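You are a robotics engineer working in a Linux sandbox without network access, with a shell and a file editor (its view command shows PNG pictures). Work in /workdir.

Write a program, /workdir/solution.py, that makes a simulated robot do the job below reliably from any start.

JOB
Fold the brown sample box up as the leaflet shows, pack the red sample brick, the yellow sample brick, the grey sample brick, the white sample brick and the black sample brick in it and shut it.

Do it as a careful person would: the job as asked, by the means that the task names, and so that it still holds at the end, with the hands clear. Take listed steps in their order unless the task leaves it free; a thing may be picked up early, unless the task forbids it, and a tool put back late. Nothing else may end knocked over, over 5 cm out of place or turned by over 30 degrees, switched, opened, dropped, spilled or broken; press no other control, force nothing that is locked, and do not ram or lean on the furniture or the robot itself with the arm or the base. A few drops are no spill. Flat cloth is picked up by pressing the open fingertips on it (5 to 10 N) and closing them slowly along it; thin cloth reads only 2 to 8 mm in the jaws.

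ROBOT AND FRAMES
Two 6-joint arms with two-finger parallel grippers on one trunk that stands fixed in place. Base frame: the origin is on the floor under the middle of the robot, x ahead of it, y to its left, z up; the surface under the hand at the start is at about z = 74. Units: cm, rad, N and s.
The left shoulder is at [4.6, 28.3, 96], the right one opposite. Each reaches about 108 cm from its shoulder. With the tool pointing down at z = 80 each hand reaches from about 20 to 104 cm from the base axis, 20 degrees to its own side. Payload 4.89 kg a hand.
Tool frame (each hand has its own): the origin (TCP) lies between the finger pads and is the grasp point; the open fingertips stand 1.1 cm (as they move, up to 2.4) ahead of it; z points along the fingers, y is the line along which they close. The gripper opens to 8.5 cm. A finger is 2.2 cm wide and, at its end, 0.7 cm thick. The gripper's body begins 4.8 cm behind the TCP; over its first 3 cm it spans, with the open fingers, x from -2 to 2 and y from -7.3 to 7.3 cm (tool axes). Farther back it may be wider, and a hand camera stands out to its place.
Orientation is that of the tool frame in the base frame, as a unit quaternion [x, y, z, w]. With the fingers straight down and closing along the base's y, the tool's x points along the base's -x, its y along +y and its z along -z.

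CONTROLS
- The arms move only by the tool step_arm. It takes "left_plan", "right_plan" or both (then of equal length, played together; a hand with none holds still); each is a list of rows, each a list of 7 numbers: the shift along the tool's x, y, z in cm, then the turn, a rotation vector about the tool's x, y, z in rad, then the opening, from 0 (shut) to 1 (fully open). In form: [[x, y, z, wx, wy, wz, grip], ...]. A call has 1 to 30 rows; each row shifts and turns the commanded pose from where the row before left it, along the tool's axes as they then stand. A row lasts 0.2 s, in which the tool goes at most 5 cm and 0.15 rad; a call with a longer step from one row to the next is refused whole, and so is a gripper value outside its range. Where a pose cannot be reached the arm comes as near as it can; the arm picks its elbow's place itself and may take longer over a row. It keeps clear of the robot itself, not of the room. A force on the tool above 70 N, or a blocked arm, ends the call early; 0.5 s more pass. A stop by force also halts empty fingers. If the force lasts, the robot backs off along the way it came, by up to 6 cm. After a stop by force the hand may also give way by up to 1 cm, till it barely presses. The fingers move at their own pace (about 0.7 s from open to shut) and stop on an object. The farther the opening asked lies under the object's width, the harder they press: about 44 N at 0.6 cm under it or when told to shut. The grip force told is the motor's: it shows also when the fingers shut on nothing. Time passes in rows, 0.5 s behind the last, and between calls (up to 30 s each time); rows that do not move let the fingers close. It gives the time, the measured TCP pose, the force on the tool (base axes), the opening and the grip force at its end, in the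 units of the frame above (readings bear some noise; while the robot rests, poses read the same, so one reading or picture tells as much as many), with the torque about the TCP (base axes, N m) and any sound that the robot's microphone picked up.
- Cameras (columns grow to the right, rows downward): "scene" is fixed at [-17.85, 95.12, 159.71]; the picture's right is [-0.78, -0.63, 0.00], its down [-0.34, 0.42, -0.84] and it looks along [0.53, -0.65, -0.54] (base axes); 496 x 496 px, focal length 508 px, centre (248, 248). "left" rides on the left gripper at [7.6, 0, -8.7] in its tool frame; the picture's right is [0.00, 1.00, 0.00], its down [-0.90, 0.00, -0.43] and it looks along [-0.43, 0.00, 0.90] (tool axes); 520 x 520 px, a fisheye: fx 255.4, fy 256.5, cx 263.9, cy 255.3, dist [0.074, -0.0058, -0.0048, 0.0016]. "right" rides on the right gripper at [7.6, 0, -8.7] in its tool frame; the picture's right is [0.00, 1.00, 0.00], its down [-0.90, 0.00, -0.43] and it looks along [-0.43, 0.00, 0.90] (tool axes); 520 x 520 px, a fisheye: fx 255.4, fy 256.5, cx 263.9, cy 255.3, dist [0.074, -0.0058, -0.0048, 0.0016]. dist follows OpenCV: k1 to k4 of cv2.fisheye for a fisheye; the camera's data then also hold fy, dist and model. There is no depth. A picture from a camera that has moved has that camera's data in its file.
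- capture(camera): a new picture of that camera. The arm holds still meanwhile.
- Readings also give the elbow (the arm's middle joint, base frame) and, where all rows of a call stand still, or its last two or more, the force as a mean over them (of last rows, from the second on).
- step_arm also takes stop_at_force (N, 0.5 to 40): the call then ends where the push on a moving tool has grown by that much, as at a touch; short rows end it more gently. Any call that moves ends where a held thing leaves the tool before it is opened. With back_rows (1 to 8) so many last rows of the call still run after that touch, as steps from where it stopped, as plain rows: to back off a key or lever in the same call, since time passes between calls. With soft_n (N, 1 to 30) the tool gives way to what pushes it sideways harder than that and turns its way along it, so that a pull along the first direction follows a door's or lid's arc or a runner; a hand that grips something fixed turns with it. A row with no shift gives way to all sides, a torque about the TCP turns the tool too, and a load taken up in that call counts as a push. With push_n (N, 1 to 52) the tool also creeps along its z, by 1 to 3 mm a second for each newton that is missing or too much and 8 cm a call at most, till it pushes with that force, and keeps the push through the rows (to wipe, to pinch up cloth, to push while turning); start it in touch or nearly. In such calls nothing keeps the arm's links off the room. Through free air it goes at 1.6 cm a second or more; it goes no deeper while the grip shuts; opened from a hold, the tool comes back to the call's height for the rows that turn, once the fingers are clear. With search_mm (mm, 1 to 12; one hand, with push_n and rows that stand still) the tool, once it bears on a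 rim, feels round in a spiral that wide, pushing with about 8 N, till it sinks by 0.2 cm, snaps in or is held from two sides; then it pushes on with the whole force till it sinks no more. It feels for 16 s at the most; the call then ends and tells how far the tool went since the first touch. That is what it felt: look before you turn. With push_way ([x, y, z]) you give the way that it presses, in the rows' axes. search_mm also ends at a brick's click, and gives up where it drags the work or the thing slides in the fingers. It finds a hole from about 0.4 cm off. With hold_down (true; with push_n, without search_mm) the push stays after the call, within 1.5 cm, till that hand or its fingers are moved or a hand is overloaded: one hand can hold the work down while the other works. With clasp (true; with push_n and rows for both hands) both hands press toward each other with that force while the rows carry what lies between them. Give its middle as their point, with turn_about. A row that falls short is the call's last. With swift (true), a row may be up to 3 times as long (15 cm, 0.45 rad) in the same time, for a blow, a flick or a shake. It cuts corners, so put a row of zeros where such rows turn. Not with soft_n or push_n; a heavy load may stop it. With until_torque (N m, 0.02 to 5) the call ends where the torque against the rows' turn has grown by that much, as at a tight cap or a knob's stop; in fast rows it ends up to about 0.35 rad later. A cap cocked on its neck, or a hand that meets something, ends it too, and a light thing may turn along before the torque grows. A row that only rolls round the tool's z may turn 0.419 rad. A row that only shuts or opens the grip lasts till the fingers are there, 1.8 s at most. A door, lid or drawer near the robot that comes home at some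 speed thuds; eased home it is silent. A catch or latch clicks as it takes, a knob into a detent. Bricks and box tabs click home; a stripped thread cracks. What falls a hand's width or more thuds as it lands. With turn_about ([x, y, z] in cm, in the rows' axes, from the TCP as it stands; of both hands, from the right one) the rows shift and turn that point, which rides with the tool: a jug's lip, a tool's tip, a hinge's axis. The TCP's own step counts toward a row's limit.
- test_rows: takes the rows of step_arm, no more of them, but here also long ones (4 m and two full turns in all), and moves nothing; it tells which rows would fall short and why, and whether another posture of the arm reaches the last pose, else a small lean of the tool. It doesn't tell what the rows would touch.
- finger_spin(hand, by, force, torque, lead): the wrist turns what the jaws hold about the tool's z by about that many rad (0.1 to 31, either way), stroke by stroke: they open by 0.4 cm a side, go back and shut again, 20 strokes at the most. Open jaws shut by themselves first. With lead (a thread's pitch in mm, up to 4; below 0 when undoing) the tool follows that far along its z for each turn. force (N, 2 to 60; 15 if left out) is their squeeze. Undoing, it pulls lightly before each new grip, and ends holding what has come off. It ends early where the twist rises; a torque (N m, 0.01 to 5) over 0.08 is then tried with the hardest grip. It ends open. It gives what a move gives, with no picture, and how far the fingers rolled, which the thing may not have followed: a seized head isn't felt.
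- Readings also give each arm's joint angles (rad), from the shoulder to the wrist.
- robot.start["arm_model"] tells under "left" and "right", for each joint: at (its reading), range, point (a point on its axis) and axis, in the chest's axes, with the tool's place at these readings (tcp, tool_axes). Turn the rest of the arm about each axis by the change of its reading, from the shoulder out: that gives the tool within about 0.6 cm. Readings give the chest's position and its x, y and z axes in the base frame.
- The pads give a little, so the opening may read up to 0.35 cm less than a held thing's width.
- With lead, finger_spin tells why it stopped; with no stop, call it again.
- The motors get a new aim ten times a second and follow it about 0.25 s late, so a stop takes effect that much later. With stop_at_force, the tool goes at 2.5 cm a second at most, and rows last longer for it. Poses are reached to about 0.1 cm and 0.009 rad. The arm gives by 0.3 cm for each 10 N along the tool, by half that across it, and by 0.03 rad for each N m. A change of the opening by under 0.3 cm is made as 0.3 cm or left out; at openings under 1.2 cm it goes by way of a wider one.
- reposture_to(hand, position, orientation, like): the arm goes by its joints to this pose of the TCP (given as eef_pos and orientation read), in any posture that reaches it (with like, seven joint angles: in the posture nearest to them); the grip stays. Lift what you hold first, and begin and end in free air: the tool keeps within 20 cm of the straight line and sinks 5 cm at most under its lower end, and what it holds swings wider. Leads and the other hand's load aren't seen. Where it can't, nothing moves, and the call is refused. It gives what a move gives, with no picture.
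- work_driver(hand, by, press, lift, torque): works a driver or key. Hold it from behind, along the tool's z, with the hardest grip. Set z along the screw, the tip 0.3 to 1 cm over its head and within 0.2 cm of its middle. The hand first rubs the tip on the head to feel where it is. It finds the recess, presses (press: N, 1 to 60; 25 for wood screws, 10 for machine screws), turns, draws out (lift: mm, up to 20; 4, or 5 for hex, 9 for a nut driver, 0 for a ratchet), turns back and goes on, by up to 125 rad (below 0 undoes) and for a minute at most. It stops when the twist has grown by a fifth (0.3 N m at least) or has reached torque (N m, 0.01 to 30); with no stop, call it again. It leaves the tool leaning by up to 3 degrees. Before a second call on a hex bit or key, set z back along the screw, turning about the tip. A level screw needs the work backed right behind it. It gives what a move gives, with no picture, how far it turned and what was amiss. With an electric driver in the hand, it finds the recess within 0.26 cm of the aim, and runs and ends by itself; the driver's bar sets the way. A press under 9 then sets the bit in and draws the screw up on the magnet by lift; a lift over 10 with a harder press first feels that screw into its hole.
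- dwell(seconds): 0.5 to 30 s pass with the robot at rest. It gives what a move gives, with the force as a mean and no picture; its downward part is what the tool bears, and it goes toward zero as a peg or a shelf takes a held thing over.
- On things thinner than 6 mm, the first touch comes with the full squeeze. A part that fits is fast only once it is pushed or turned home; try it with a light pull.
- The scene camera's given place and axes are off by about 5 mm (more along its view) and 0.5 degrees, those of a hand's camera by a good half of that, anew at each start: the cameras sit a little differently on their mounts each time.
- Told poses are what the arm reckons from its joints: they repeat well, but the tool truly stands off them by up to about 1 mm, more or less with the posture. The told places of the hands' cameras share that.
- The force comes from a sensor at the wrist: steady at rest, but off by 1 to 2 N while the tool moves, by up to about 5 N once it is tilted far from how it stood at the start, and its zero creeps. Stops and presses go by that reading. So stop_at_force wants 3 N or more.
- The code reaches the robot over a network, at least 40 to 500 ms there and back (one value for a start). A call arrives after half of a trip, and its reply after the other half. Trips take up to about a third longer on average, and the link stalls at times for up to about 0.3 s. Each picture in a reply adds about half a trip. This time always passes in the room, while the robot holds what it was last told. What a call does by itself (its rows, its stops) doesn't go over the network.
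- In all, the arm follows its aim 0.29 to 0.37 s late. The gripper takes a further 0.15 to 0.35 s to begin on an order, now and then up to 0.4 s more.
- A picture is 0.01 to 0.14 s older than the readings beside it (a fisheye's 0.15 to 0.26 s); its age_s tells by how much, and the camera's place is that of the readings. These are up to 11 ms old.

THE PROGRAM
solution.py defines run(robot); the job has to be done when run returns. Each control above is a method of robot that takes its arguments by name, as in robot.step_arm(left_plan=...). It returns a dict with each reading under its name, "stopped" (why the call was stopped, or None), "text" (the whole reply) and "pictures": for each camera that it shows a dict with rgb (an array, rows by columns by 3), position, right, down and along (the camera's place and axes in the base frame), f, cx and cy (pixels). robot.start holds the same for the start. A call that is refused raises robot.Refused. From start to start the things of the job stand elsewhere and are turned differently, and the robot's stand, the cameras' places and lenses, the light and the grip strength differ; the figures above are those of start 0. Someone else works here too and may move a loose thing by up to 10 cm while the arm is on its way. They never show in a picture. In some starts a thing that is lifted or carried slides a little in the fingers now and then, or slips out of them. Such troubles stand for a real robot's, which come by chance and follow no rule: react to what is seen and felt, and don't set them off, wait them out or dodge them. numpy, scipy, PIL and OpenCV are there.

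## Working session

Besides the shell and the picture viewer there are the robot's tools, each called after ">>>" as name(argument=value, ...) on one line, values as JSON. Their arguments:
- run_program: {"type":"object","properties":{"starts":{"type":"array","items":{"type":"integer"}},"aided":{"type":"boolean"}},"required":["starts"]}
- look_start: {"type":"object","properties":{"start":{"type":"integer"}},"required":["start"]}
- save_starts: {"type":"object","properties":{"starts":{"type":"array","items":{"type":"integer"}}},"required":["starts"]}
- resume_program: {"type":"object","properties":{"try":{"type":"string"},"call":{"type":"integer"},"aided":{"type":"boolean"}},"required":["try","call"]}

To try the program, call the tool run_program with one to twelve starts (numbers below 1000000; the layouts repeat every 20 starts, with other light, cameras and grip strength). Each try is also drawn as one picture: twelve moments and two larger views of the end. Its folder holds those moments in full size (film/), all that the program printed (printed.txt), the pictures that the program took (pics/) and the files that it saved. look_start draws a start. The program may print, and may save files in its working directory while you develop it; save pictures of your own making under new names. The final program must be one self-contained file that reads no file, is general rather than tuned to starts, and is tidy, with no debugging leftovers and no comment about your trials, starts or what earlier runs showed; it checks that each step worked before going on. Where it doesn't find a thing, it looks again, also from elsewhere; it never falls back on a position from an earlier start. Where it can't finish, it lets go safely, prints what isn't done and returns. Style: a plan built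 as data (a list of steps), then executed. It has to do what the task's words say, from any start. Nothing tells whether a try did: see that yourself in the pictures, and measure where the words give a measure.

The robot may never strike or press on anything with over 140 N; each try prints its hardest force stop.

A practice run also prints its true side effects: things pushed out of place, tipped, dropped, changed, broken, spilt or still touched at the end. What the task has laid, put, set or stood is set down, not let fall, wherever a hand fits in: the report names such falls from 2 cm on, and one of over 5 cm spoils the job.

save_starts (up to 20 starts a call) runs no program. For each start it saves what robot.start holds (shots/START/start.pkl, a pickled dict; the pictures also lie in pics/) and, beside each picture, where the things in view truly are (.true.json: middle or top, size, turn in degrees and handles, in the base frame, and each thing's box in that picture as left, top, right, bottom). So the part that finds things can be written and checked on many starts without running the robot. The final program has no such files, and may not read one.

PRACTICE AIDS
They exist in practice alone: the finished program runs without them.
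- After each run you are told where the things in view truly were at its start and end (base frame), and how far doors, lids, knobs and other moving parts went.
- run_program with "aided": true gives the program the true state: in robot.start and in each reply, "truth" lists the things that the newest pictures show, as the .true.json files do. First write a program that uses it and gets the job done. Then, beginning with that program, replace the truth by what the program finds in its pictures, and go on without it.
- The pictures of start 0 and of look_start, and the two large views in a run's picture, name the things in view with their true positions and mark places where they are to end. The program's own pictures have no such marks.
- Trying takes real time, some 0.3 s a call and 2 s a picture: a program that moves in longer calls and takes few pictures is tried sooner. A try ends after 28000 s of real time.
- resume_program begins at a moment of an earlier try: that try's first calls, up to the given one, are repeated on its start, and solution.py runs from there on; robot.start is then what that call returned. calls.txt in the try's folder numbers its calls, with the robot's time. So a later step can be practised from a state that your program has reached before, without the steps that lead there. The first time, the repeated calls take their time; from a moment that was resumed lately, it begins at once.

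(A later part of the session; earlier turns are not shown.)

```bash
cd /workdir; cat src/c_motion.py; cat dev/log.py dev/resume.py dev/snap.py dev/x.py; cat tmp/sub.py tmp/fake.py
```

```text
# ------------------------------------------------------------------------------------ moving

OPEN = 8.5
LENS = vec(7.6, 0, -8.7)
Pose = namedtuple('Pose', 'p R width')


def tip_depth(width):
    """How far the fingertips stand ahead of the TCP; the fingers swing on an arc."""
    return 2.43 - 5.715 * (1 - np.sqrt(1 - ((width / 2 - 0.6) / 5.715) ** 2))


def pose(tip, R, width, finger=0):
    """The pose that puts a fingertip's inner edge (finger -1 or 1, along the tool's y) or their middle at tip."""
    return Pose(tip - R @ vec(0, finger * width / 2, tip_depth(width)), R, width)


def tip_of(at):
    return at.p + at.R[:, 2] * tip_depth(min(at.width, OPEN))


def shifted(at, shift):
    return at._replace(p=at.p + shift)


def opened(at, width):
    return at._replace(width=width)


def rotation_between(a, b):
    return Rotation.from_matrix(a.R.T @ b.R).as_rotvec()


class Arm:
    """One arm's kinematics, elbow up, and its bulk as spheres."""

    JOINTS = [0, 1, 3, 4, 5, 6]

    def __init__(self, model, start):
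        chest, origin = np.array(start['chest axes'], float).T, vec(*start['chest position'])
        self.rest, self.limits = np.array(model['at'])[self.JOINTS], np.array(model['range'])[self.JOINTS]
        self.points = np.array(model['point'])[self.JOINTS] @ chest.T + origin
        self.axes = np.array([unit(a) for a in np.array(model['axis'])[self.JOINTS]]) @ chest.T
        self.p = chest @ model['tcp'] + origin
        self.R = Rotation.from_matrix(chest @ np.array(model['tool_axes']).T).as_matrix()
        self.hand_length = (self.p - self.points[4]) @ self.R[:, 2]
        wrist, normal = self.wrist(self), self.axes[1]
        self.offset, self.drop = (wrist - self.points[0]) @ normal, (wrist - self.points[3]) @ self.axes[4]
        self.sense = np.sign(cross(normal, self.R[:, 2]) @ self.axes[4])
        self.links = np.diff(self.points[1:4], axis=0)
        self.lengths = [np.linalg.norm(cross(link, normal)) for link in self.links]

    def wrist(self, at):
        return at.p - self.hand_length * at.R[:, 2]

    def forward(self, joints):
        """The TCP's position, the tool's axes and a point on each joint's axis."""
        R, shift, points = np.eye(3), np.zeros(3), []
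        for point, axis, change in zip(self.points, self.axes, np.degrees(joints - self.rest)):
            points.append(R @ point + shift)
            R = R @ turn(axis, change)
            shift = points[-1] - R @ point
        return R @ self.p + shift, R @ self.R, points

    def inverse(self, at):
        """The joint angles for a pose, or None."""
        z, reach = at.R[:, 2], self.wrist(at) - self.points[0]
        level = reach * vec(1, 1, 0)
        if level @ level < (abs(self.offset) + 3) ** 2:
            return None
        normal = unit(self.offset * level + np.sqrt(level @ level - self.offset ** 2) * cross(Z, level))
        pitch = self.sense * unit(cross(normal, z))
        span = reach - self.drop * pitch
        span -= normal * (span @ normal)
        upper, lower = self.lengths
        bend = (upper ** 2 + span @ span - lower ** 2) / (2 * upper * np.linalg.norm(span))
        if abs(bend) >= 1:
            return None
        elbow = upper * turn(normal, -np.degrees(np.arccos(bend))) @ unit(span)
        R, joints = np.eye(3), []
        for axis, old, new in zip(self.axes, (self.axes[1], *self.links, self.axes[4], self.R[:, 2], self.R[:, 0]),
                                  (normal, elbow, span - elbow, pitch, z, at.R[:, 0])):
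            k, old = R @ axis, R @ old
            joints.append(np.arctan2(k @ cross(old, new), old @ new - (k @ old) * (k @ new)))
            R = R @ turn(axis, np.degrees(joints[-1]))
        middle = self.limits.mean(1)
        return middle + np.radians(wrap(np.degrees(self.rest + joints - middle)))

    def slack(self, joints):
        """How many radians the joints are from their ends, or the wrist from lying straight."""
        return min(*(joints - self.limits[:, 0]), *(self.limits[:, 1] - joints), joints[4] - 0.15)

    def spheres(self, at, joints):
        """Rows of (x, y, z, radius) that fill the arm."""
        _, shoulder, elbow, first, second, _ = points = self.forward(joints)[2]
        wrist, outer = self.wrist(at), elbow + 0.95 * (shoulder - points[0])
        return chain((shoulder, outer, 5.5, 11), (outer, elbow, 6, 4), (elbow, first, 4.2, 13),
                     (first - 0.2 * (second - first), second, 4.2, 5), (second - 0.2 * (wrist - second), wrist, 4.2, 5))


def chain(*rods):
    return np.vstack([np.column_stack([np.linspace(a, b, count), np.full(count, radius)])
                      for a, b, radius, count in rods])


HAND_SPHERES = chain(((0, 0, -26), (0, 0, -11), 4.2, 6), ((0, -3, -7), (0, 3, -7), 2.4, 3),
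                     ((8, 0, -9), (-4.5, 0, -11), 2.6, 6))


def hand_spheres(at):
    half, depth = at.width / 2, tip_depth(min(at.width, OPEN))
    fingers = [(x, side * y, z, radius) for side in (-1, 1) for x, y, z, radius in (
        (-0.55, half + 0.35, depth - 0.55, 0.55), (0.55, half + 0.35, depth - 0.55, 0.55),
        (-0.3, half + 0.7, depth - 1.15, 0.65), (0.3, half + 0.7, depth - 1.15, 0.65), (0, half + 0.4, depth - 2, 1.0),
        (0, half + 1.2, depth - 4.2, 1.3), (0, half / 4 + 4.2, -5.5, 2))]
    spheres = np.vstack([HAND_SPHERES, fingers])
    spheres[:, :3] = at.p + spheres[:, :3] @ at.R.T
    return spheres


class Scene:
    """What is known of the things on the table."""

    def __init__(self):
        self.box, self.folds, self.bricks, self.ground = None, {}, {}, Ground([], [])

    def solids(self):
        return box_solids(self.box, self.folds) if self.box else []

    def room_at(self, place, overhang=0.0):
        """The cm that the box would have to spare there, from the table's edge and from all that is tall."""
        solids = box_solids(place, self.folds)
        floor = solids[0] + (place.origin - solids[0]) * overhang
        return min(self.ground.inside(floor).min() - 0.5, self.ground.clearance(surface(solids)).min() - 1.5)

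    def raised_points(self, without=None):
        """Points on all of the box and the loose bricks that stands up from the table."""
        solids = self.solids() + [brick.corners() for name, brick in self.bricks.items() if name != without]
        points = surface(solids) if solids else np.zeros((0, 3))
        return points[points[:, 2] > TABLE + 0.6]


class Hands:
    """Moves the hands through poses that are given in the box's frame, unless another place is named."""

    def __init__(self, robot, scene):
        self.robot, self.scene, self.reading = robot, scene, robot.start
        self.arms = {hand: Arm(robot.start['arm_model'][hand], robot.start) for hand in HANDS}
        self.aims = {hand: self.measured(hand) for hand in HANDS}
        self.clicks = 0

    def call(self, control, **arguments):
        """Calls one of the robot's controls, keeps its readings and counts the clicks that were heard."""
        reply = control(**arguments)
        self.reading = {**self.reading, **reply}
        self.clicks += ' '.join(re.findall('heard.*', reply['text'])).count('click')
        return reply

    def measured(self, hand):
        return Pose(vec(*self.reading[hand + '_eef_pos']),
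                    Rotation.from_quat(self.reading[hand + '_orientation']).as_matrix(), self.opening(hand))

    def opening(self, hand):
        return self.reading[hand + '_opening']

    def force(self, hand):
        return vec(*self.reading[hand + '_contact_force'])

    def holds(self, hand, size):
        return abs(self.opening(hand) - size) < 0.7

    def spheres(self):
        """Rows of (x, y, z, radius) that fill both hands and arms."""
        poses = {hand: self.measured(hand) for hand in HANDS}
        return np.vstack([hand_spheres(at) for at in poses.values()] + [
            self.arms[hand].spheres(at, vec(*self.reading[hand + '_joint angles'])[Arm.JOINTS])
            for hand, at in poses.items()])

    def settle(self, hand):
        """Goes on from where the hand truly is."""
        self.aims[hand] = opened(self.measured(hand), self.aims[hand].width)

    def to_base(self, at, place=None):
        place = place or self.scene.box
        return Pose(place.to_base(at.p), place.axes @ at.R, at.width)

    def to_box(self, at):
        return Pose(self.scene.box.from_base(at.p), self.scene.box.axes.T @ at.R, at.width)

    def aim(self, hand):
        return self.to_box(self.aims[hand])

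    def felt_tip(self, hand):
        return tip_of(self.to_box(self.measured(hand)))

    def move(self, hand, poses, step=4.5, place=None, **options):
        return self.play({hand: [self.to_base(at, place) for at in poses]}, step, **options)

    def move_both(self, paths, step):
        self.play({hand: [self.to_base(at) for at in poses] for hand, poses in paths.items()}, step)

    def shift(self, hand, shifts, step=4.5, **options):
        """Moves by each of the shifts from where the hand is aimed now."""
        return self.move(hand, [shifted(self.aim(hand), shift) for shift in shifts], step, **options)

    def grip(self, hand, width, rows=4):
        self.play({hand: [opened(self.aims[hand], width)] * rows}, 1)

    def push(self, hand, force, poses, **options):
        """Goes through the poses while the hand creeps along the force to keep it up."""
        way, newtons = self.scene.box.axes @ unit(force), float(np.linalg.norm(force))
        self.move(hand, poses, push_n=newtons, push_way=(self.aims[hand].R.T @ way).tolist(), **options)
        aim = self.aims[hand]
        give = 0.015 * newtons * (1 + abs(way @ aim.R[:, 2]))
        self.aims[hand] = shifted(aim, way * ((self.measured(hand).p - aim.p) @ way + give))

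    def press(self, hand, force, rows, **options):
        self.push(hand, force, [self.aim(hand)] * rows, **options)

    def wait(self, seconds):
        self.call(self.robot.dwell, seconds=seconds)

    def divide(self, paths, step):
        """Cuts the hands' paths into rows, in step with each other: a list of {hand: pose}."""
        rows, last = [], {hand: self.aims[hand] for hand in paths}
        for poses in zip(*paths.values()):
            goal = dict(zip(paths, poses))
            turns = {hand: rotation_between(last[hand], goal[hand]) for hand in paths}
            count = max(int(max(np.linalg.norm(goal[hand].p - last[hand].p) / step,
                                np.linalg.norm(turns[hand]) / 0.145) + 0.999) for hand in paths) or 1
            for part in np.arange(1, count + 1) / count:
                rows.append({hand: Pose(at.p + part * (goal[hand].p - at.p),
                                        at.R @ Rotation.from_rotvec(part * turns[hand]).as_matrix(), goal[hand].width)
                             for hand, at in last.items()})
            last = goal
        return rows

    def play(self, paths, step, **options):
        """Plays paths of poses in the base frame. Tells whether a touch that was asked for ended them."""
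        rows = self.divide(paths, step)
        while rows:
            batch, rows = rows[:30], rows[30:]
            plans = {}
            for hand in paths:
                poses = [self.aims[hand]] + [row[hand] for row in batch]
                plans[hand + '_plan'] = [[*map(float, a.R.T @ (b.p - a.p)), *map(float, rotation_between(a, b)),
                                          float(min(b.width / OPEN, 1))] for a, b in zip(poses, poses[1:])]
            text = self.call(self.robot.step_arm, **plans, **options)['text']
            self.aims.update(batch[-1])
            if not self.reading['stopped'] and 'out of reach' not in text:
                continue
            for hand in paths:
                self.settle(hand)
            if 'as much as was asked' in text:
                return True
            if 'left the tool' not in text:
                raise Trouble('an arm was held up: ' + ' '.join(re.findall('.*(?:stopped|out of reach).*', text)))
            rows = batch[int(re.search(r'stopped in row (\d+)', text).group(1)):] + rows
            rows = self.divide({hand: [row[hand] for row in rows or batch[-1:]] for hand in paths}, 4.5)
        return False

    def rise(self, hand, height):
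        """Lifts the fingertips straight up to a height over the table."""
        aim = self.aims[hand]
        if tip_of(aim)[2] < TABLE + height - 0.1:
            self.play({hand: [shifted(aim, Z * (TABLE + height - tip_of(aim)[2]))]}, 4.5)

    def reach(self, hand, goal, place=None, heights=(10, 17, 24, 32), room=0.8):
        """Goes up, across and down to a pose, as low over the things on the table as is safe."""
        goal, points = self.to_base(goal, place), self.scene.raised_points()
        for height, straight in itertools.product(heights, (True, False)):
            trial = self.rehearse(Hands.rise, hand, height)
            path = trial and trial.route(hand, goal, height, straight)
            trial = path and trial.rehearse(Rehearsal.play, {hand: path}, 4.5)
            if trial and trial.gap_to(points) > room:
                self.rise(hand, height)
                self.settle(hand)
                self.play({hand: path}, 4.5)
                self.settle(hand)
                self.play({hand: [goal]}, 4.5)
                return
        raise Trouble(f'the {hand} hand has no free way')

    def route(self, hand, goal, height, straight):
        """Poses to above the goal: the joints turn evenly, and with straight the tips keep to a line."""
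        arm, start = self.arms[hand], self.aims[hand]
        goal = shifted(goal, Z * max(0, TABLE + height - tip_of(goal)[2]))
        first, last = arm.inverse(start), arm.inverse(goal)
        if first is None or last is None:
            return None
        path = []
        for part in np.linspace(0, 1, int(np.abs(last - first).max() / 0.125) + 2)[1:-1]:
            p, R, _ = arm.forward(first + part * (last - first))
            line = start.p + part * (goal.p - start.p)
            path.append(Pose(line if straight else vec(p[0], p[1], max(p[2], line[2])), R, goal.width))
        return path + [goal]

    def rehearse(self, skill, *arguments):
        """Goes through a skill in thought. Gives the rehearsal, or None if the arms can't do it."""
        rehearsal = Rehearsal(self)
        try:
            skill(rehearsal, *arguments)
        except Trouble:
            return None
        return rehearsal

    def choose(self, skill, options, enough=0.0, avoid=()):
        """The first options that leave the arms enough room for a skill, or else those that leave the most."""
        best, most = None, -1
        for arguments in options:
            rehearsal = self.rehearse(skill, *arguments)
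            if rehearsal and rehearsal.room > most and rehearsal.gap_to(avoid) > 0.25:
                best, most = arguments, rehearsal.room
                if most >= enough:
                    break
        if best is None:
            raise Trouble(f'the arms have no room to {skill.__name__.replace("_", " ")}')
< truncated lines 319-381 >
...query(spheres[:, :3])[0] - spheres[:, 3])



# ===== practice-only logging =====
import time as _time, traceback as _tb, pickle as _pk
np.set_printoptions(precision=2, suppress=True, linewidth=220)
SHORT={'right side':'Rs','left side':'Ls','right front ear':'RFe','left front ear':'LFe','right back ear':'RBe','left back ear':'LBe','front wall':'Fw','wall top':'Wt','inner wall':'Iw','back wall':'Bw','lid':'Lid','left lid wing':'Lw','right lid wing':'Rw','lid flap':'Fl','left wing':'Lw','right wing':'Rw','flap':'Fl'}
class _L:
    f=None; job=None; T={}; now={}; n=0; clock=0; t0=_time.time(); pic=0; fit=None; mis=None
def _log(*a):
    if _L.f is None: _L.f=open('log.txt','w')
    print(f'[{_L.n} {_L.clock:.0f}s]',*a,file=_L.f,flush=True)
def _angles(T): return ' '.join(f"{SHORT[n[17:]]}={t['now']:.0f}" for n,t in sorted(T.items()) if n[17:] in SHORT and abs(t.get('now',0))>0.5)
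def _where():
    st=[f for f in _tb.extract_stack() if f.name not in ('play','move','push','press','_where','call','<module>','run','_run','attempt','perform','grip','shift','_see','wrapped') and 'solution' in f.filename]
    return '>'.join(f.name for f in st[-3:])+(f':{st[-1].lineno}' if st else '')
def _module():
    import sys,types
    m=types.ModuleType(__name__); m.__dict__.update(globals()); sys.modules[__name__]=m
class _Robot:
    def __init__(s,r): _module(); s.r=r; s.start=r.start; s.Refused=r.Refused; s.note(r.start)
    def note(s,r):
        _L.clock=r.get('clock',_L.clock)
        if r.get('truth'): _L.now={t['name']:t for t in r['truth']}; _L.T.update(_L.now)
    def __getattr__(s,name):
        def call(**k):
            _L.n+=1
            r=getattr(s.r,name)(**k); s.note(r); job=_L.job; out=''
            if name=='capture': _L.pic+=1; _log('capture',k['camera'],_L.pic,_where()); return r
            for h in HANDS:
                if h+'_plan' in k or name=='dwell' and h in job.holding:
                    at=Pose(vec(*r[h+'_eef_pos']),Rotation.from_quat(r[h+'_orientation']).as_matrix(),r[h+'_opening']); P=job.scene.box or ROOM
                    out+=f" {h[0]}:{P.from_base(tip_of(at))} F{(P.axes.T@vec(*r[h+'_contact_force'])).round(0)} w{at.width:.2f} r{len(k.get(h+'_plan',[]))}"
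            txt=' | '.join(l[:160] for l in r['text'].split('\n') if not l.startswith(('left_','right_','chest','clock','left joints','right joints')))
            _log(_where(),out,*[f'{a}={b:.0f}' for a,b in k.items() if a in('push_n','stop_at_force','seconds')],txt)
            return r
        return call
def _boxerr(place):
    b=_L.now.get('brown sample box')
    return f"err({place.from_base(vec(*b['centre']))[:2]},{wrap(b['yaw']-place.yaw):.1f},t{b['tilt']})" if b else ''
_fit,_mis=fit_box,misfit
def fit_box(views,place,folds,doubts,cameras=()):
    r=_fit(views,place,folds,doubts,cameras)
    _log('  FIT',f'({r[0].x:.2f},{r[0].y:.2f},{r[0].yaw:.1f}) moved({place.from_base(r[0].origin)[:2]},{wrap(r[0].yaw-place.yaw):.1f})',_boxerr(r[0]),f'agree {r[2]:.0f}',' '.join(f'{SHORT[n]}={a:.0f}' for n,a in sorted(r[1].items()) if abs(a)>1.5),'| TRUE',_angles(_L.now),*[c.mount for c in cameras])
    if len(views)>1: _pk.dump(([(dict(v.picture),np.packbits(v.colours[...,0]>8),list(_L.job.cameras.values()).index(v.camera),v.camera.table) for v in views],_L.T),open(f'cal_{_L.n:03d}.pkl','wb'))
    else:
        v=views[0]; _pk.dump((dict(v.picture,spheres=_L.job.hands.spheres()),v.camera.mount,v.camera.table,(place.x,place.y,place.yaw),folds,doubts,(r[0].x,r[0].y,r[0].yaw),r[1],_L.now),open(f'fit_{_L.n:03d}.pkl','wb'))
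    return r
def misfit(view,solids,g):
    r=_mis(view,solids,g); _log('  MISFIT',f'{r:.1f}'); return r
_nb=Job.note_bricks
def note_bricks(self,views):
    r=_nb(self,views); out=[]
    for n,b in r.items():
        t=_L.T.get(n+' sample brick')
        out.append(f"{n}({b.place.x:.1f},{b.place.y:.1f},{b.place.yaw:.0f},h{b.height})"+(f"err({b.place.from_base(vec(*t['centre']))[:2]},{wrap(2*(t['yaw']-b.place.yaw))/2:.0f})" if t else ''))
    if out: _log('  BRICKS',*out)
    return r
Job.note_bricks=note_bricks
_attempt=attempt
def attempt(job,step,*a,**k):
    _L.job=job; _log('=====',step.name)
    try: ok=_attempt(job,step,*a,**k)
    except Exception: _log(_tb.format_exc()); raise
    b=job.scene.box
    if PRINT_STEPS and _L.T: job.robot.capture(camera='scene')
    if not ok or PRINT_STEPS: print(f"{_L.n} {_L.clock:.0f}s {step.name[:26]}: {'ok' if ok else 'FAILED'}",b and f'({b.x:.0f},{b.y:.0f},{b.yaw:.0f})',_angles(_L.now))
    try: _pk.dump({k:v for k,v in job.__dict__.items() if k not in('robot','hands','scene','cameras')}|{'scene':job.scene.__dict__,'aims':job.hands.aims,'heard':job.hands.clicks,'cameras':job.cameras,'next':PLAN.index(step)+1,'arm_model':job.robot.start['arm_model'],'chest':{k:job.robot.start[k] for k in ('chest position','chest axes')}},open(f'state_{PLAN.index(step):02d}_{_L.n}.pkl','wb'))
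    except Exception as e: _log('no state',e)
    return ok and step.name!=STOP_AFTER
_print=print
def print(*a,**k):
    if 'file' not in k: _log('PRINT',*a)
    _print(*a,**k)
PRINT_STEPS=False; STOP_AFTER=None
_run=run
def run(robot):
    _run(_Robot(robot)); print(f'{_L.n} calls, {_L.clock:.0f} s, real {_time.time()-_L.t0:.0f} s;',_angles(_L.T))

def run(robot):
    r=_Robot(robot); st=MAKE_STATE(r) if 'MAKE_STATE' in globals() else _pk.load(open(STATE,'rb'))
    r.start=dict(robot.start,arm_model=st.pop('arm_model'),**st.pop('chest')); job=Job(r); _L.job=job
    job.scene.__dict__.update(st.pop('scene')); job.hands.aims=st.pop('aims'); job.hands.clicks=st.pop('heard'); k=st.pop('next'); job.__dict__.update(st)
    _L.n=int(STATE.split('_')[-1][:-4])
    if 'EXPERIMENT' in globals(): return EXPERIMENT(job)
    for step in PLAN[k:]:
        if not attempt(job,step): break
    print(f'{_L.n} calls, {_L.clock:.0f} s, real {_time.time()-_L.t0:.0f} s;',_angles(_L.T))

def snap(job,tag,*cams):
    for c in cams or ('scene',): job.robot.capture(camera=c)
    r=job.hands.reading
    print(tag,_angles(_L.now),_boxerr(job.scene.box),*[f"{h[0]}:{job.hands.felt_tip(h)} F{(job.scene.box.axes.T@vec(*r[h+'_contact_force'])).round(1)} w{r[h+'_opening']}" for h in HANDS])
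def here(job,box,holding,left,right,**folds):
    job.scene.box=Place(*box); job.holding=holding; job.scene.folds.update({k.replace('_',' '):v for k,v in folds.items()})
    job.hands.aims={h:opened(job.hands.measured(h),w) for h,w in zip(HANDS,(left,right))}
STATE='/workdir/runs/041_start0/state_08_316.pkl'
def EXPERIMENT(job):
    hands=job.hands; hand='right'
    at = pose(vec(ROLL_U, FRONT_WALL_V, 1.4), frame(-Z, -V), 3.2)
    hands.reach(hand, shifted(at,4*Z))
    hands.move(hand,[at])
    hands.move(hand,[pose(vec(ROLL_U, FRONT_WALL_V, 1.4), frame(-Z, -V), 0.6)]*4)
    snap(job,f'pinched {hands.clicks}','right')
    for z in (1.0,0.7,0.4,0.1,-0.2):
        hands.move(hand,[pose(vec(ROLL_U, FRONT_WALL_V, z), frame(-Z, -V), 0.6)]*2)
        snap(job,f'down {z} {hands.clicks}','right')
    hands.settle(hand)
    hands.grip(hand,3.2)
    snap(job,f'open {hands.clicks}','right')
    seat_front(hands,hand)
    snap(job,f'seat {hands.clicks}','right')
def sub(f,a,b,n=1):
    f={'a':'src/a_base.py','v':'src/b_vision.py','m':'src/c_motion.py','k':'src/d_skills.py','j':'src/e_job.py'}.get(f,f)
    s=open('/workdir/'+f).read(); assert s.count(a)==n,(f,a,s.count(a)); open('/workdir/'+f,'w').write(s.replace(a,b))
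def cut(f,a,b,new):
    f={'a':'src/a_base.py','v':'src/b_vision.py','m':'src/c_motion.py','k':'src/d_skills.py','j':'src/e_job.py'}.get(f,f)
    s=open('/workdir/'+f).read(); assert s.count(a)==1,(a,s.count(a)); i=s.index(a); j=s.index(b,i+1) if b else len(s); open('/workdir/'+f,'w').write(s[:i]+new+s[j:])
"""Offline dry run: kinematic fake robot + ray-cast pictures of the believed box, true bricks, leaflet and table."""
import sys,pickle,json,time,glob,traceback
G={}; exec(compile(''.join(open(f'/workdir/src/{f}.py').read() for f in 'a_base b_vision c_motion d_skills e_job'.split()),'solution.py','exec'),G); globals().update({k:v for k,v in G.items() if k[0]!='_'})
np.set_printoptions(precision=2,suppress=True,linewidth=200)
def truth(i):
    T={}
    for f in glob.glob(f'/workdir/shots/{i}/pics/*.true.json'):
        t=json.load(open(f)); T.update({x['name']:x for x in (t['things'] if isinstance(t,dict) else t)})
    return T
def table_of(s):
    vs=[View(s['pictures'][h],Camera(),np.zeros((0,4))) for h in HANDS]; g=Grid((60,0),vec(60,100),0.5)
    bare=np.any([v.read(g.points())[1]==GREEN for v in vs],axis=0).astype(np.uint8); bare=cv2.morphologyEx(bare,cv2.MORPH_OPEN,g.disc(2))
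    (cx,cy),(a,b),t=cv2.minAreaRect(g.points()[bare>0].astype(np.float32))
    if abs(wrap(2*t))>90: a,b,t=b,a,t-90
    t=wrap(2*t)/2; far=Place(cx,cy,t).to_base(vec(a/2,0,0)); P=Place(far[0],far[1],t)
    return P.to_base(np.array([(-73,-b/2,0),(0,-b/2,0),(0,b/2,0),(-73,b/2,0)]))
BASE=np.log(vec(95,118,98)+4)
def col(h,l): return tuple(map(float,np.exp(BASE+vec(h[0],0,h[1])+l-(h[0]+h[1])/3)-4))
COL={'table':col((0,0),0),'card':col(HUES[1],.23),'red':col(HUES[4],-.1),'yellow':col(HUES[3],.35),'grey':col((.2,.19),0),'white':col((.22,.08),.62),'black':col((.22,.15),-.6),'off':col((.25,.1),.2)}
LEAF={8:(82,47),9:(74,41),10:(80,47),11:(79,32),14:(85,31),15:(94,35),16:(86,34),18:(77,38)}
class Fake:
    class Refused(Exception): pass
    def __init__(s,i):
        s.start=pickle.load(open(f'/workdir/shots/{i}/start.pkl','rb')); T=truth(i); s.T=T; s.table=table_of(s.start)
        s.pose={h:Pose(vec(*s.start[h+'_eef_pos']),Rotation.from_quat(s.start[h+'_orientation']).as_matrix(),8.5) for h in HANDS}
        b=T['brown sample box']; s.box0=Place(*b['centre'][:2],b['yaw']); s.moved=False
        s.bricks={n:Brick(Place(*T[n+' sample brick']['centre'][:2],T[n+' sample brick']['yaw']),3,1.9) for n in BRICKS}
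        L=T.get('leaflet') or dict(centre=LEAF.get(i,(82,42)),yaw=-90); s.leaf=Place(*L['centre'][:2],L['yaw']).to_base(np.array([(u,v,z) for u in (-21,21) for v,z in ((-9.65,0),(9.65,0),(0,26.5))]))
        s.across=0; s.held={}; s.clock=0; s.calls=0; s.pics=0; s.job=None; s.moves=0; s.low=99; s.arms={h:Arm(s.start['arm_model'][h],s.start) for h in HANDS}
        s.leafpts=cKDTree(np.vstack([np.linspace(np.linspace(s.leaf[k],s.leaf[k+3],30),np.linspace(s.leaf[2],s.leaf[5],30),20).reshape(-1,3) for k in (0,1)]))
        s.start=dict(s.start,pictures={h:s.render(h) for h in HANDS})
    def reply(s,text=''):
        r={'stopped':None,'text':text,'clock':s.clock}
        for h,a in s.pose.items(): r.update({h+'_eef_pos':a.p,h+'_orientation':Rotation.from_matrix(a.R).as_quat(),h+'_opening':s.span-0.1 if h in s.held else a.width,h+'_contact_force':[0,0,0],h+'_joint angles':np.insert(s.arms[h].inverse(a),2,0)})
        return r
    def step_arm(s,left_plan=None,right_plan=None,**kw):
        s.calls+=1
        for h,plan in (('left',left_plan),('right',right_plan)):
            if not plan: continue
            assert len(plan)<=30; s.clock+=0.2*len(plan)+0.8
            for r in plan:
                assert np.linalg.norm(r[:3])<=5 and np.linalg.norm(r[3:6])<=0.15 and 0<=r[6]<=1,r
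                a=s.pose[h]; a=s.pose[h]=Pose(a.p+a.R@r[:3],a.R@Rotation.from_rotvec(r[3:6]).as_matrix(),r[6]*8.5)
                q=s.arms[h].inverse(a); assert q is not None and s.arms[h].slack(q)>-0.0,('joint',h,q)
                sp=np.vstack([hand_spheres(a),s.arms[h].spheres(a,q)]); s.low=min(s.low,np.min(s.leafpts.query(sp[:,:3])[0]-sp[:,3]))
                if h in s.held:
                    s.bricks[s.held[h]]=Brick(Place(*a.p[:2],np.degrees(np.arctan2(a.R[1,1],a.R[0,1]))+90*(s.span<4)),3,1.9)
                    if a.width>s.span: del s.held[h]
                elif min(abs(a.width-5.2),abs(a.width-1.8))<0.01 and a.p[2]<77.5:
                    for n,b in s.bricks.items():
                        if np.linalg.norm(b.place.origin[:2]-a.p[:2])<1: s.held[h]=n; s.moves+=1; s.span=a.width+1.2; s.across+=s.span<4
        return s.reply('heard: click, click' if kw.get('push_n')==22 and kw['push_way'][2]>0.9 else '')
    def dwell(s,seconds): s.clock+=seconds; return s.reply()
    def render(s,h):
        a=s.pose[h]; p=dict(s.start['pictures'][h]); p.update(position=a.p+a.R@LENS,right=a.R@V,down=a.R@unit(vec(-.9016,0,-.4326)),along=a.R@unit(vec(-.4326,0,.9016)))
        if not hasattr(s,'ray'):
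            q=np.dstack(np.indices((520,520))[::-1]).reshape(-1,1,2).astype(float); xy=(q[:,0]-(p['cx'],p['cy']))/(p['f'],p['fy']); td=np.linalg.norm(xy,axis=1)+1e-9
            t=np.linspace(0,1.4,500); th=np.interp(td,t*np.polyval([*p['dist'][::-1],1],t*t),t); s.ray=np.column_stack([xy/td[:,None]*np.sin(th)[:,None],np.cos(th)])
        p['rgb']=np.zeros((520,520,3),np.uint8); v=View(p,Camera(),np.zeros((0,4))); g=Grid(p['position'],90,0.1); im=np.zeros(g.shape+(3,),np.uint8); im[:]=COL['off']
        def draw(P,c): cv2.fillConvexPoly(im,cv2.convexHull(np.rint((np.clip(v.cast(P),-500,500)-g.low)[:,::-1]/g.cell*16).astype(np.int32)),COL[c],shift=4)
        draw(s.table,'table'); sc=s.job.scene if s.job else None
        if sc and sc.folds and any(f>30 for f in sc.folds.values()): s.moved=True
        for P in (sc.solids() if s.moved else box_solids(s.box0,{})): draw(P,'card')
        if not(sc and sc.folds.get('lid',0)>50):
            for n,b in s.bricks.items(): draw(b.corners(),n)
        draw(s.leaf,'white')
        d=s.ray@np.column_stack([p['right'],p['down'],p['along']]).T; ok=d[:,2]<-0.05; Q=(p['position'][:2]+d[:,:2]*((TABLE-p['position'][2])/np.minimum(d[:,2],-0.05))[:,None]-g.low)/g.cell
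        Q=Q.reshape(520,520,2).astype(np.float32); rgb=cv2.remap(im,Q[...,1],Q[...,0],cv2.INTER_LINEAR); rgb[~ok.reshape(520,520)]=0
        for poly in ([(185,295),(120,350),(30,480),(180,520),(175,350)],[(350,295),(415,350),(505,480),(355,520),(360,350)],[(170,420),(370,420),(370,520),(170,520)]): cv2.fillPoly(rgb,[np.array(poly)],(25,24,25))
        p['rgb']=rgb; return p
    def capture(s,camera): s.pics+=1; return dict(s.reply(),pictures={camera:s.render(camera)})
def dry(i,verbose=False):
    r=Fake(i); job=r.job=Job(r); t0=time.time(); info=[]
    for st in PLAN:
        t1=time.time()
        try:
            st.action(job,*st.arguments)
            if st.check: st.check(job,*st.arguments)
        except Exception as e:
            print(i,'FAIL',st.name,repr(e)); tb=traceback.extract_tb(e.__traceback__); print('   ',[(f.name,f.lineno) for f in tb][1:]); pickle.dump(1,open('/dev/null','wb')); return r,job
        b=job.scene.box
        if 'bring' in st.name or 'wing' in st.name: info.append(f'({b.x:.0f},{b.y:.0f},{b.yaw:.0f})')
        if verbose: print(st.name,f'{r.clock:.0f}s cpu {time.time()-t1:.1f}')
    print(i,'ok',job.start_options,*info,f'aside {r.moves-5}/{r.across} leaf {r.low:.1f} sim {r.clock:.0f}s calls {r.calls} pics {r.pics} cpu {time.time()-t0:.0f}'); return r,job
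if __name__=='__main__':
    for i in map(int,sys.argv[1:]): dry(i,len(sys.argv)==2)
```

```bash
cd /workdir; sed -n 312,382p src/c_motion.py; cat tmp/dbg.py tmp/vw.py tmp/lib.py; grep -n "PRINT\|=====" runs/046_start*/log.txt | grep PRINT
```

```text
            rehearsal = self.rehearse(skill, *arguments)
            if rehearsal and rehearsal.room > most and rehearsal.gap_to(avoid) > 0.25:
                best, most = arguments, rehearsal.room
                if most >= enough:
                    break
        if best is None:
            raise Trouble(f'the arms have no room to {skill.__name__.replace("_", " ")}')
        return best

    def perform(self, skill, options, enough=0.0, avoid=()):
        skill(self, *self.choose(skill, options, enough, avoid))


class Rehearsal(Hands):
    """Hands that move only in thought, and keep the space that they sweep and the least room that is left."""

    def __init__(self, hands):
        self.arms, self.aims, self.scene = hands.arms, dict(hands.aims), copy.copy(hands.scene)
        self.scene.folds, self.scene.bricks = dict(self.scene.folds), dict(self.scene.bricks)
        self.swept, self.room, self.bulks = [], np.inf, {}

    def measured(self, hand):
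        return self.aims[hand]

    def opening(self, hand):
        return self.aims[hand].width

    def force(self, hand):
        return np.zeros(3)

    def holds(self, hand, size):
        return True

    def push(self, hand, force, poses, **options):
        self.move(hand, poses[-1:])

    def wait(self, seconds):
        pass

    def bulk(self, hand):
        at, arm = self.aims[hand], self.arms[hand]
        if self.bulks.get(hand, [None])[0] is not at:
            joints = arm.inverse(at)
            if joints is None:
                raise Trouble('out of reach')
            own = hand_spheres(at)
            self.bulks[hand] = at, own, np.vstack([own, arm.spheres(at, joints)]), arm.slack(joints)
        return self.bulks[hand][1:]

    def play(self, paths, step, **options):
        for row in self.divide(paths, 4.5):
            self.aims.update(row)
            for hand in row:
                own, whole, slack = self.bulk(hand)
                other = self.bulk(OTHER[hand])[1]
                self.swept.append(own)
                self.room = min(self.room, 20 * (slack - 0.06),
                                np.min(cdist(whole[:, :3], other[:, :3]) - whole[:, 3:] - other[:, 3]) - 0.5,
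                                np.min(self.scene.ground.clearance(whole[:, :3]) - whole[:, 3]) - 1,
                                4 * (np.min((whole[:, 2] - whole[:, 3])[whole[:, 3] > 2]) - TABLE - 0.5))
                if self.room < 0:
                    raise Trouble('no room')
        return False

    def gap_to(self, points):
        """How near the hands came to any of the points."""
        if not len(points) or not self.swept:
            return np.inf
        spheres = np.vstack(self.swept)
        return np.min(cKDTree(points).query(spheres[:, :3])[0] - spheres[:, 3])

import sys; sys.argv=sys.argv[:1]+sys.argv[1:]
__name__='x'; exec(open('/workdir/tmp/fake.py').read())
from collections import Counter
WHY=Counter(); old=Rehearsal.play
def play(self,paths,step,**o):
    try: return old(self,paths,step,**o)
    except Trouble as e:
        st=[f.name for f in traceback.extract_stack() if f.filename=='solution.py' and f.name not in('rehearse','choose','perform','move','play','dry')]
        for hand in paths:
            at=self.aims[hand]
            if str(e)=='out of reach': WHY[(*st[-3:],hand,'reach')]+=1; continue
            own,whole,slack=self.bulk(hand); other=self.bulk(OTHER[hand])[1]; w=[self.arms[n].wrist(self.aims[n]) for n in HANDS]; q=self.arms[hand].inverse(at)
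            L=self.arms[hand].limits
            m={'joint%d'%(np.argmin(np.minimum(q-L[:,0],L[:,1]-q)-9*((np.arange(6)==4)&(q<0.22)))+1):20*(slack-.06),'arms':np.min(cdist(whole[:,:3],other[:,:3])-whole[:,3:]-other[:,3])-.5,'ground':np.min(self.scene.ground.clearance(whole[:,:3])-whole[:,3])-1.5,'table':4*(np.min((whole[:,2]-whole[:,3])[whole[:,3]>2])-TABLE-.5)}
            k=min(m,key=m.get); WHY[(*st[-3:],hand,k)]+=1; LAST[k]=(hand,tip_of(at).round(1),round(m[k],1),*([part(i) for i in np.unravel_index(np.argmin(cdist(whole[:,:3],other[:,:3])-whole[:,3:]-other[:,3]),(len(whole),)*2)] if k=='arms' else [part(np.argmin(self.scene.ground.clearance(whole[:,:3])-whole[:,3]))] if k=='ground' else []))
        raise
def part(i):
    for n,k in (('body',6),('palm',3),('cam',6),('fing',14),('upper',11),('elb',4),('fore',13),('w1',5),('w2',5)):
        if i<k: return n
        i-=k
LAST={}; Rehearsal.play=play
oldc=Hands.choose
def choose(self,skill,*a,**k):
    if not isinstance(self,Rehearsal): WHY.clear()
    return oldc(self,skill,*a,**k)
Hands.choose=choose
for i in map(int,sys.argv[1:]):
    r,job=dry(i,len(sys.argv)==2)
    for k,n in WHY.most_common(8): print('   ',n,k)
    print(LAST)
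def gmap(job,f='/workdir/tmp/g.png'):
    g=job.scene.ground; im=np.zeros(g.grid.shape+(3,),np.uint8); im[g.to_edge>0]=(60,120,60); im[g.clearance(np.insert(g.grid.points(),2,74,axis=2))<0.2]=(200,200,200)
    if job.keep_out is not None: im[job.keep_out==0]//=2
    im[g.grid.draw(job.scene.solids())>0]=(60,130,190); im[g.grid.draw([b.corners() for b in r.bricks.values()])>0]=(0,0,255); im[g.grid.draw([r.leaf])>0,0]=255
    cv2.imwrite(f,cv2.resize(im[::-1,::-1],None,fx=2,fy=2,interpolation=0))
gmap(job)
exec(open('/workdir/tmp/lib.py').read())
np.set_printoptions(precision=2,suppress=True,linewidth=200)
def load(f):
    pic,mount,table,p0,folds,doubts,p1,f1,now=pickle.load(open(f,'rb')); c=Camera(); c.mount=mount; c.table=table
    return View(pic,c,pic['spheres']),Place(*p0),folds,Place(*p1),f1,now
def loadcal(f):
    pics,T=pickle.load(open(f,'rb')); cams=[Camera(),Camera()]; vs=[]
    for p,m,k,t in pics:
        cams[k].table=t; v=View(p,cams[k],np.zeros((0,4))); v.colours[np.unpackbits(m)[:520*520].reshape(520,520)>0]=9; vs.append(v)
    return vs,cams,T
PAL=np.array([(0,120,0),(190,130,60),(150,150,150),(255,255,0),(255,0,0),(0,0,0)],np.uint8)
def show(v,p,f,half=34,cell=0.17):
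    g=Grid(p.to_base(4*V),half,cell); col,k=v.read(g.points()); c=PAL[k]
    sh=g.draw([v.cast(s) for s in box_solids(p,f)]); c[cv2.morphologyEx(sh,cv2.MORPH_GRADIENT,np.ones((2,2)))>0]=(255,255,255)
    a,b,_=np.float32(v.pixels(v.rays(g.points()))); rgb=cv2.remap(v.picture['rgb'],a,b,cv2.INTER_LINEAR)
    return np.vstack([rgb[::-1,::-1],c[::-1,::-1]])
def save(ims): cv2.imwrite('/workdir/tmp/m.png',np.hstack(ims)[...,::-1])
import sys,pickle,json,time,glob,traceback
import __main__
exec(compile(''.join(open(f'/workdir/src/{f}.py').read() for f in 'a_base b_vision c_motion d_skills e_job'.split()),'solution.py','exec'),__main__.__dict__)
runs/046_start0/log.txt:434:[357 735s] PRINT Could not pack the yellow brick: the fingers missed the yellow brick.
runs/046_start0/log.txt:456:[376 764s] PRINT Could not pack the yellow brick: the yellow brick slipped out.
runs/046_start0/log.txt:728:[603 1211s] PRINT The box is folded, packed and shut.
runs/046_start0/log.txt:729:[603 1211s] PRINT 603 calls, 1211 s, real 2222 s; Bw=87 Fw=89 Iw=90 LBe=89 LFe=90 Lw=92 Ls=90 Lid=91 Fl=88 RBe=89 RFe=90 Rw=90 Rs=89 Wt=90
runs/046_start1/log.txt:95:[76 118s] PRINT Could not fold one side wall up: the red brick slipped out.
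runs/046_start1/log.txt:709:[585 1080s] PRINT The box is folded, packed and shut.
runs/046_start1/log.txt:710:[585 1080s] PRINT 585 calls, 1080 s, real 2081 s; Bw=87 Fw=89 Iw=91 LBe=89 LFe=90 Lw=91 Ls=90 Lid=90 Fl=89 RBe=89 RFe=90 Rw=88 Rs=89 Wt=88
runs/046_start10/log.txt:448:[372 764s] PRINT Could not pack the red brick: the red brick slipped out.
runs/046_start10/log.txt:487:[405 818s] PRINT Could not pack the red brick: the red brick slipped out.
runs/046_start10/log.txt:770:[640 1283s] PRINT The box is folded, packed and shut.
runs/046_start10/log.txt:771:[640 1283s] PRINT 640 calls, 1283 s, real 2384 s; Bw=87 Fw=89 Iw=92 LBe=89 LFe=90 Lw=90 Ls=90 Lid=91 Fl=88 RBe=89 RFe=90 Rw=90 Rs=89 Wt=87
runs/046_start14/log.txt:418:[348 675s] PRINT Could not pack the red brick: the fingers landed on something at the red brick.
runs/046_start14/log.txt:687:[571 1099s] PRINT The box is folded, packed and shut.
runs/046_start14/log.txt:688:[571 1099s] PRINT 571 calls, 1099 s, real 2152 s; Bw=87 Fw=89 Iw=90 LBe=89 LFe=90 Lw=90 Ls=90 Lid=91 Fl=88 RBe=89 RFe=90 Rw=88 Rs=89 Wt=89
runs/046_start15/log.txt:698:[586 1130s] PRINT The box is folded, packed and shut.
runs/046_start15/log.txt:699:[586 1130s] PRINT 586 calls, 1130 s, real 2096 s; Bw=87 Fw=89 Iw=91 LBe=90 LFe=90 Lw=89 Ls=90 Lid=92 Fl=88 RBe=89 RFe=90 Rw=91 Rs=89 Wt=88
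runs/046_start2/log.txt:651:[525 1074s] PRINT The box is folded, packed and shut.
runs/046_start2/log.txt:652:[525 1074s] PRINT 525 calls, 1074 s, real 2029 s; Bw=87 Fw=89 Iw=93 LBe=89 LFe=90 Lw=91 Ls=90 Lid=91 Fl=88 RBe=89 RFe=90 Rw=89 Rs=89 Wt=87
runs/046_start4/log.txt:660:[536 1029s] PRINT Could not shut the lid: the lid stands at 78 degrees.
runs/046_start4/log.txt:702:[572 1100s] PRINT The box is folded, packed and shut.
runs/046_start4/log.txt:703:[572 1100s] PRINT 572 calls, 1100 s, real 2167 s; Bw=87 Fw=89 Iw=90 LBe=89 LFe=90 Lw=88 Ls=90 Lid=91 Fl=88 RBe=89 RFe=90 Rw=89 Rs=89 Wt=89
runs/046_start7/log.txt:453:[375 770s] PRINT Could not pack the yellow brick: the arms have no room to move brick.
runs/046_start7/log.txt:467:[386 792s] PRINT Could not pack the yellow brick: the arms have no room to move brick.
runs/046_start7/log.txt:481:[397 816s] PRINT Could not pack the yellow brick: the arms have no room to move brick.
runs/046_start7/log.txt:485:[400 826s] PRINT 400 826s pack the yellow brick: FAILED (51,-30,-114) Fw=89 Iw=90 RBe=93 RFe=90 Rw=-1 Rs=89 Wt=89
runs/046_start7/log.txt:486:[400 826s] PRINT Not done: pack the yellow brick; pack the grey brick; pack the white brick; pack the black brick; fold the left wing in; fold the right wing in; fold the flap in; shut the lid; take the hands away.
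runs/046_start7/log.txt:487:[400 826s] PRINT 400 calls, 826 s, real 1401 s; Bw=37 Fw=89 Iw=90 LBe=95 LFe=90 Lw=1 Ls=90 RBe=93 RFe=90 Rw=-1 Rs=89 Wt=89
```

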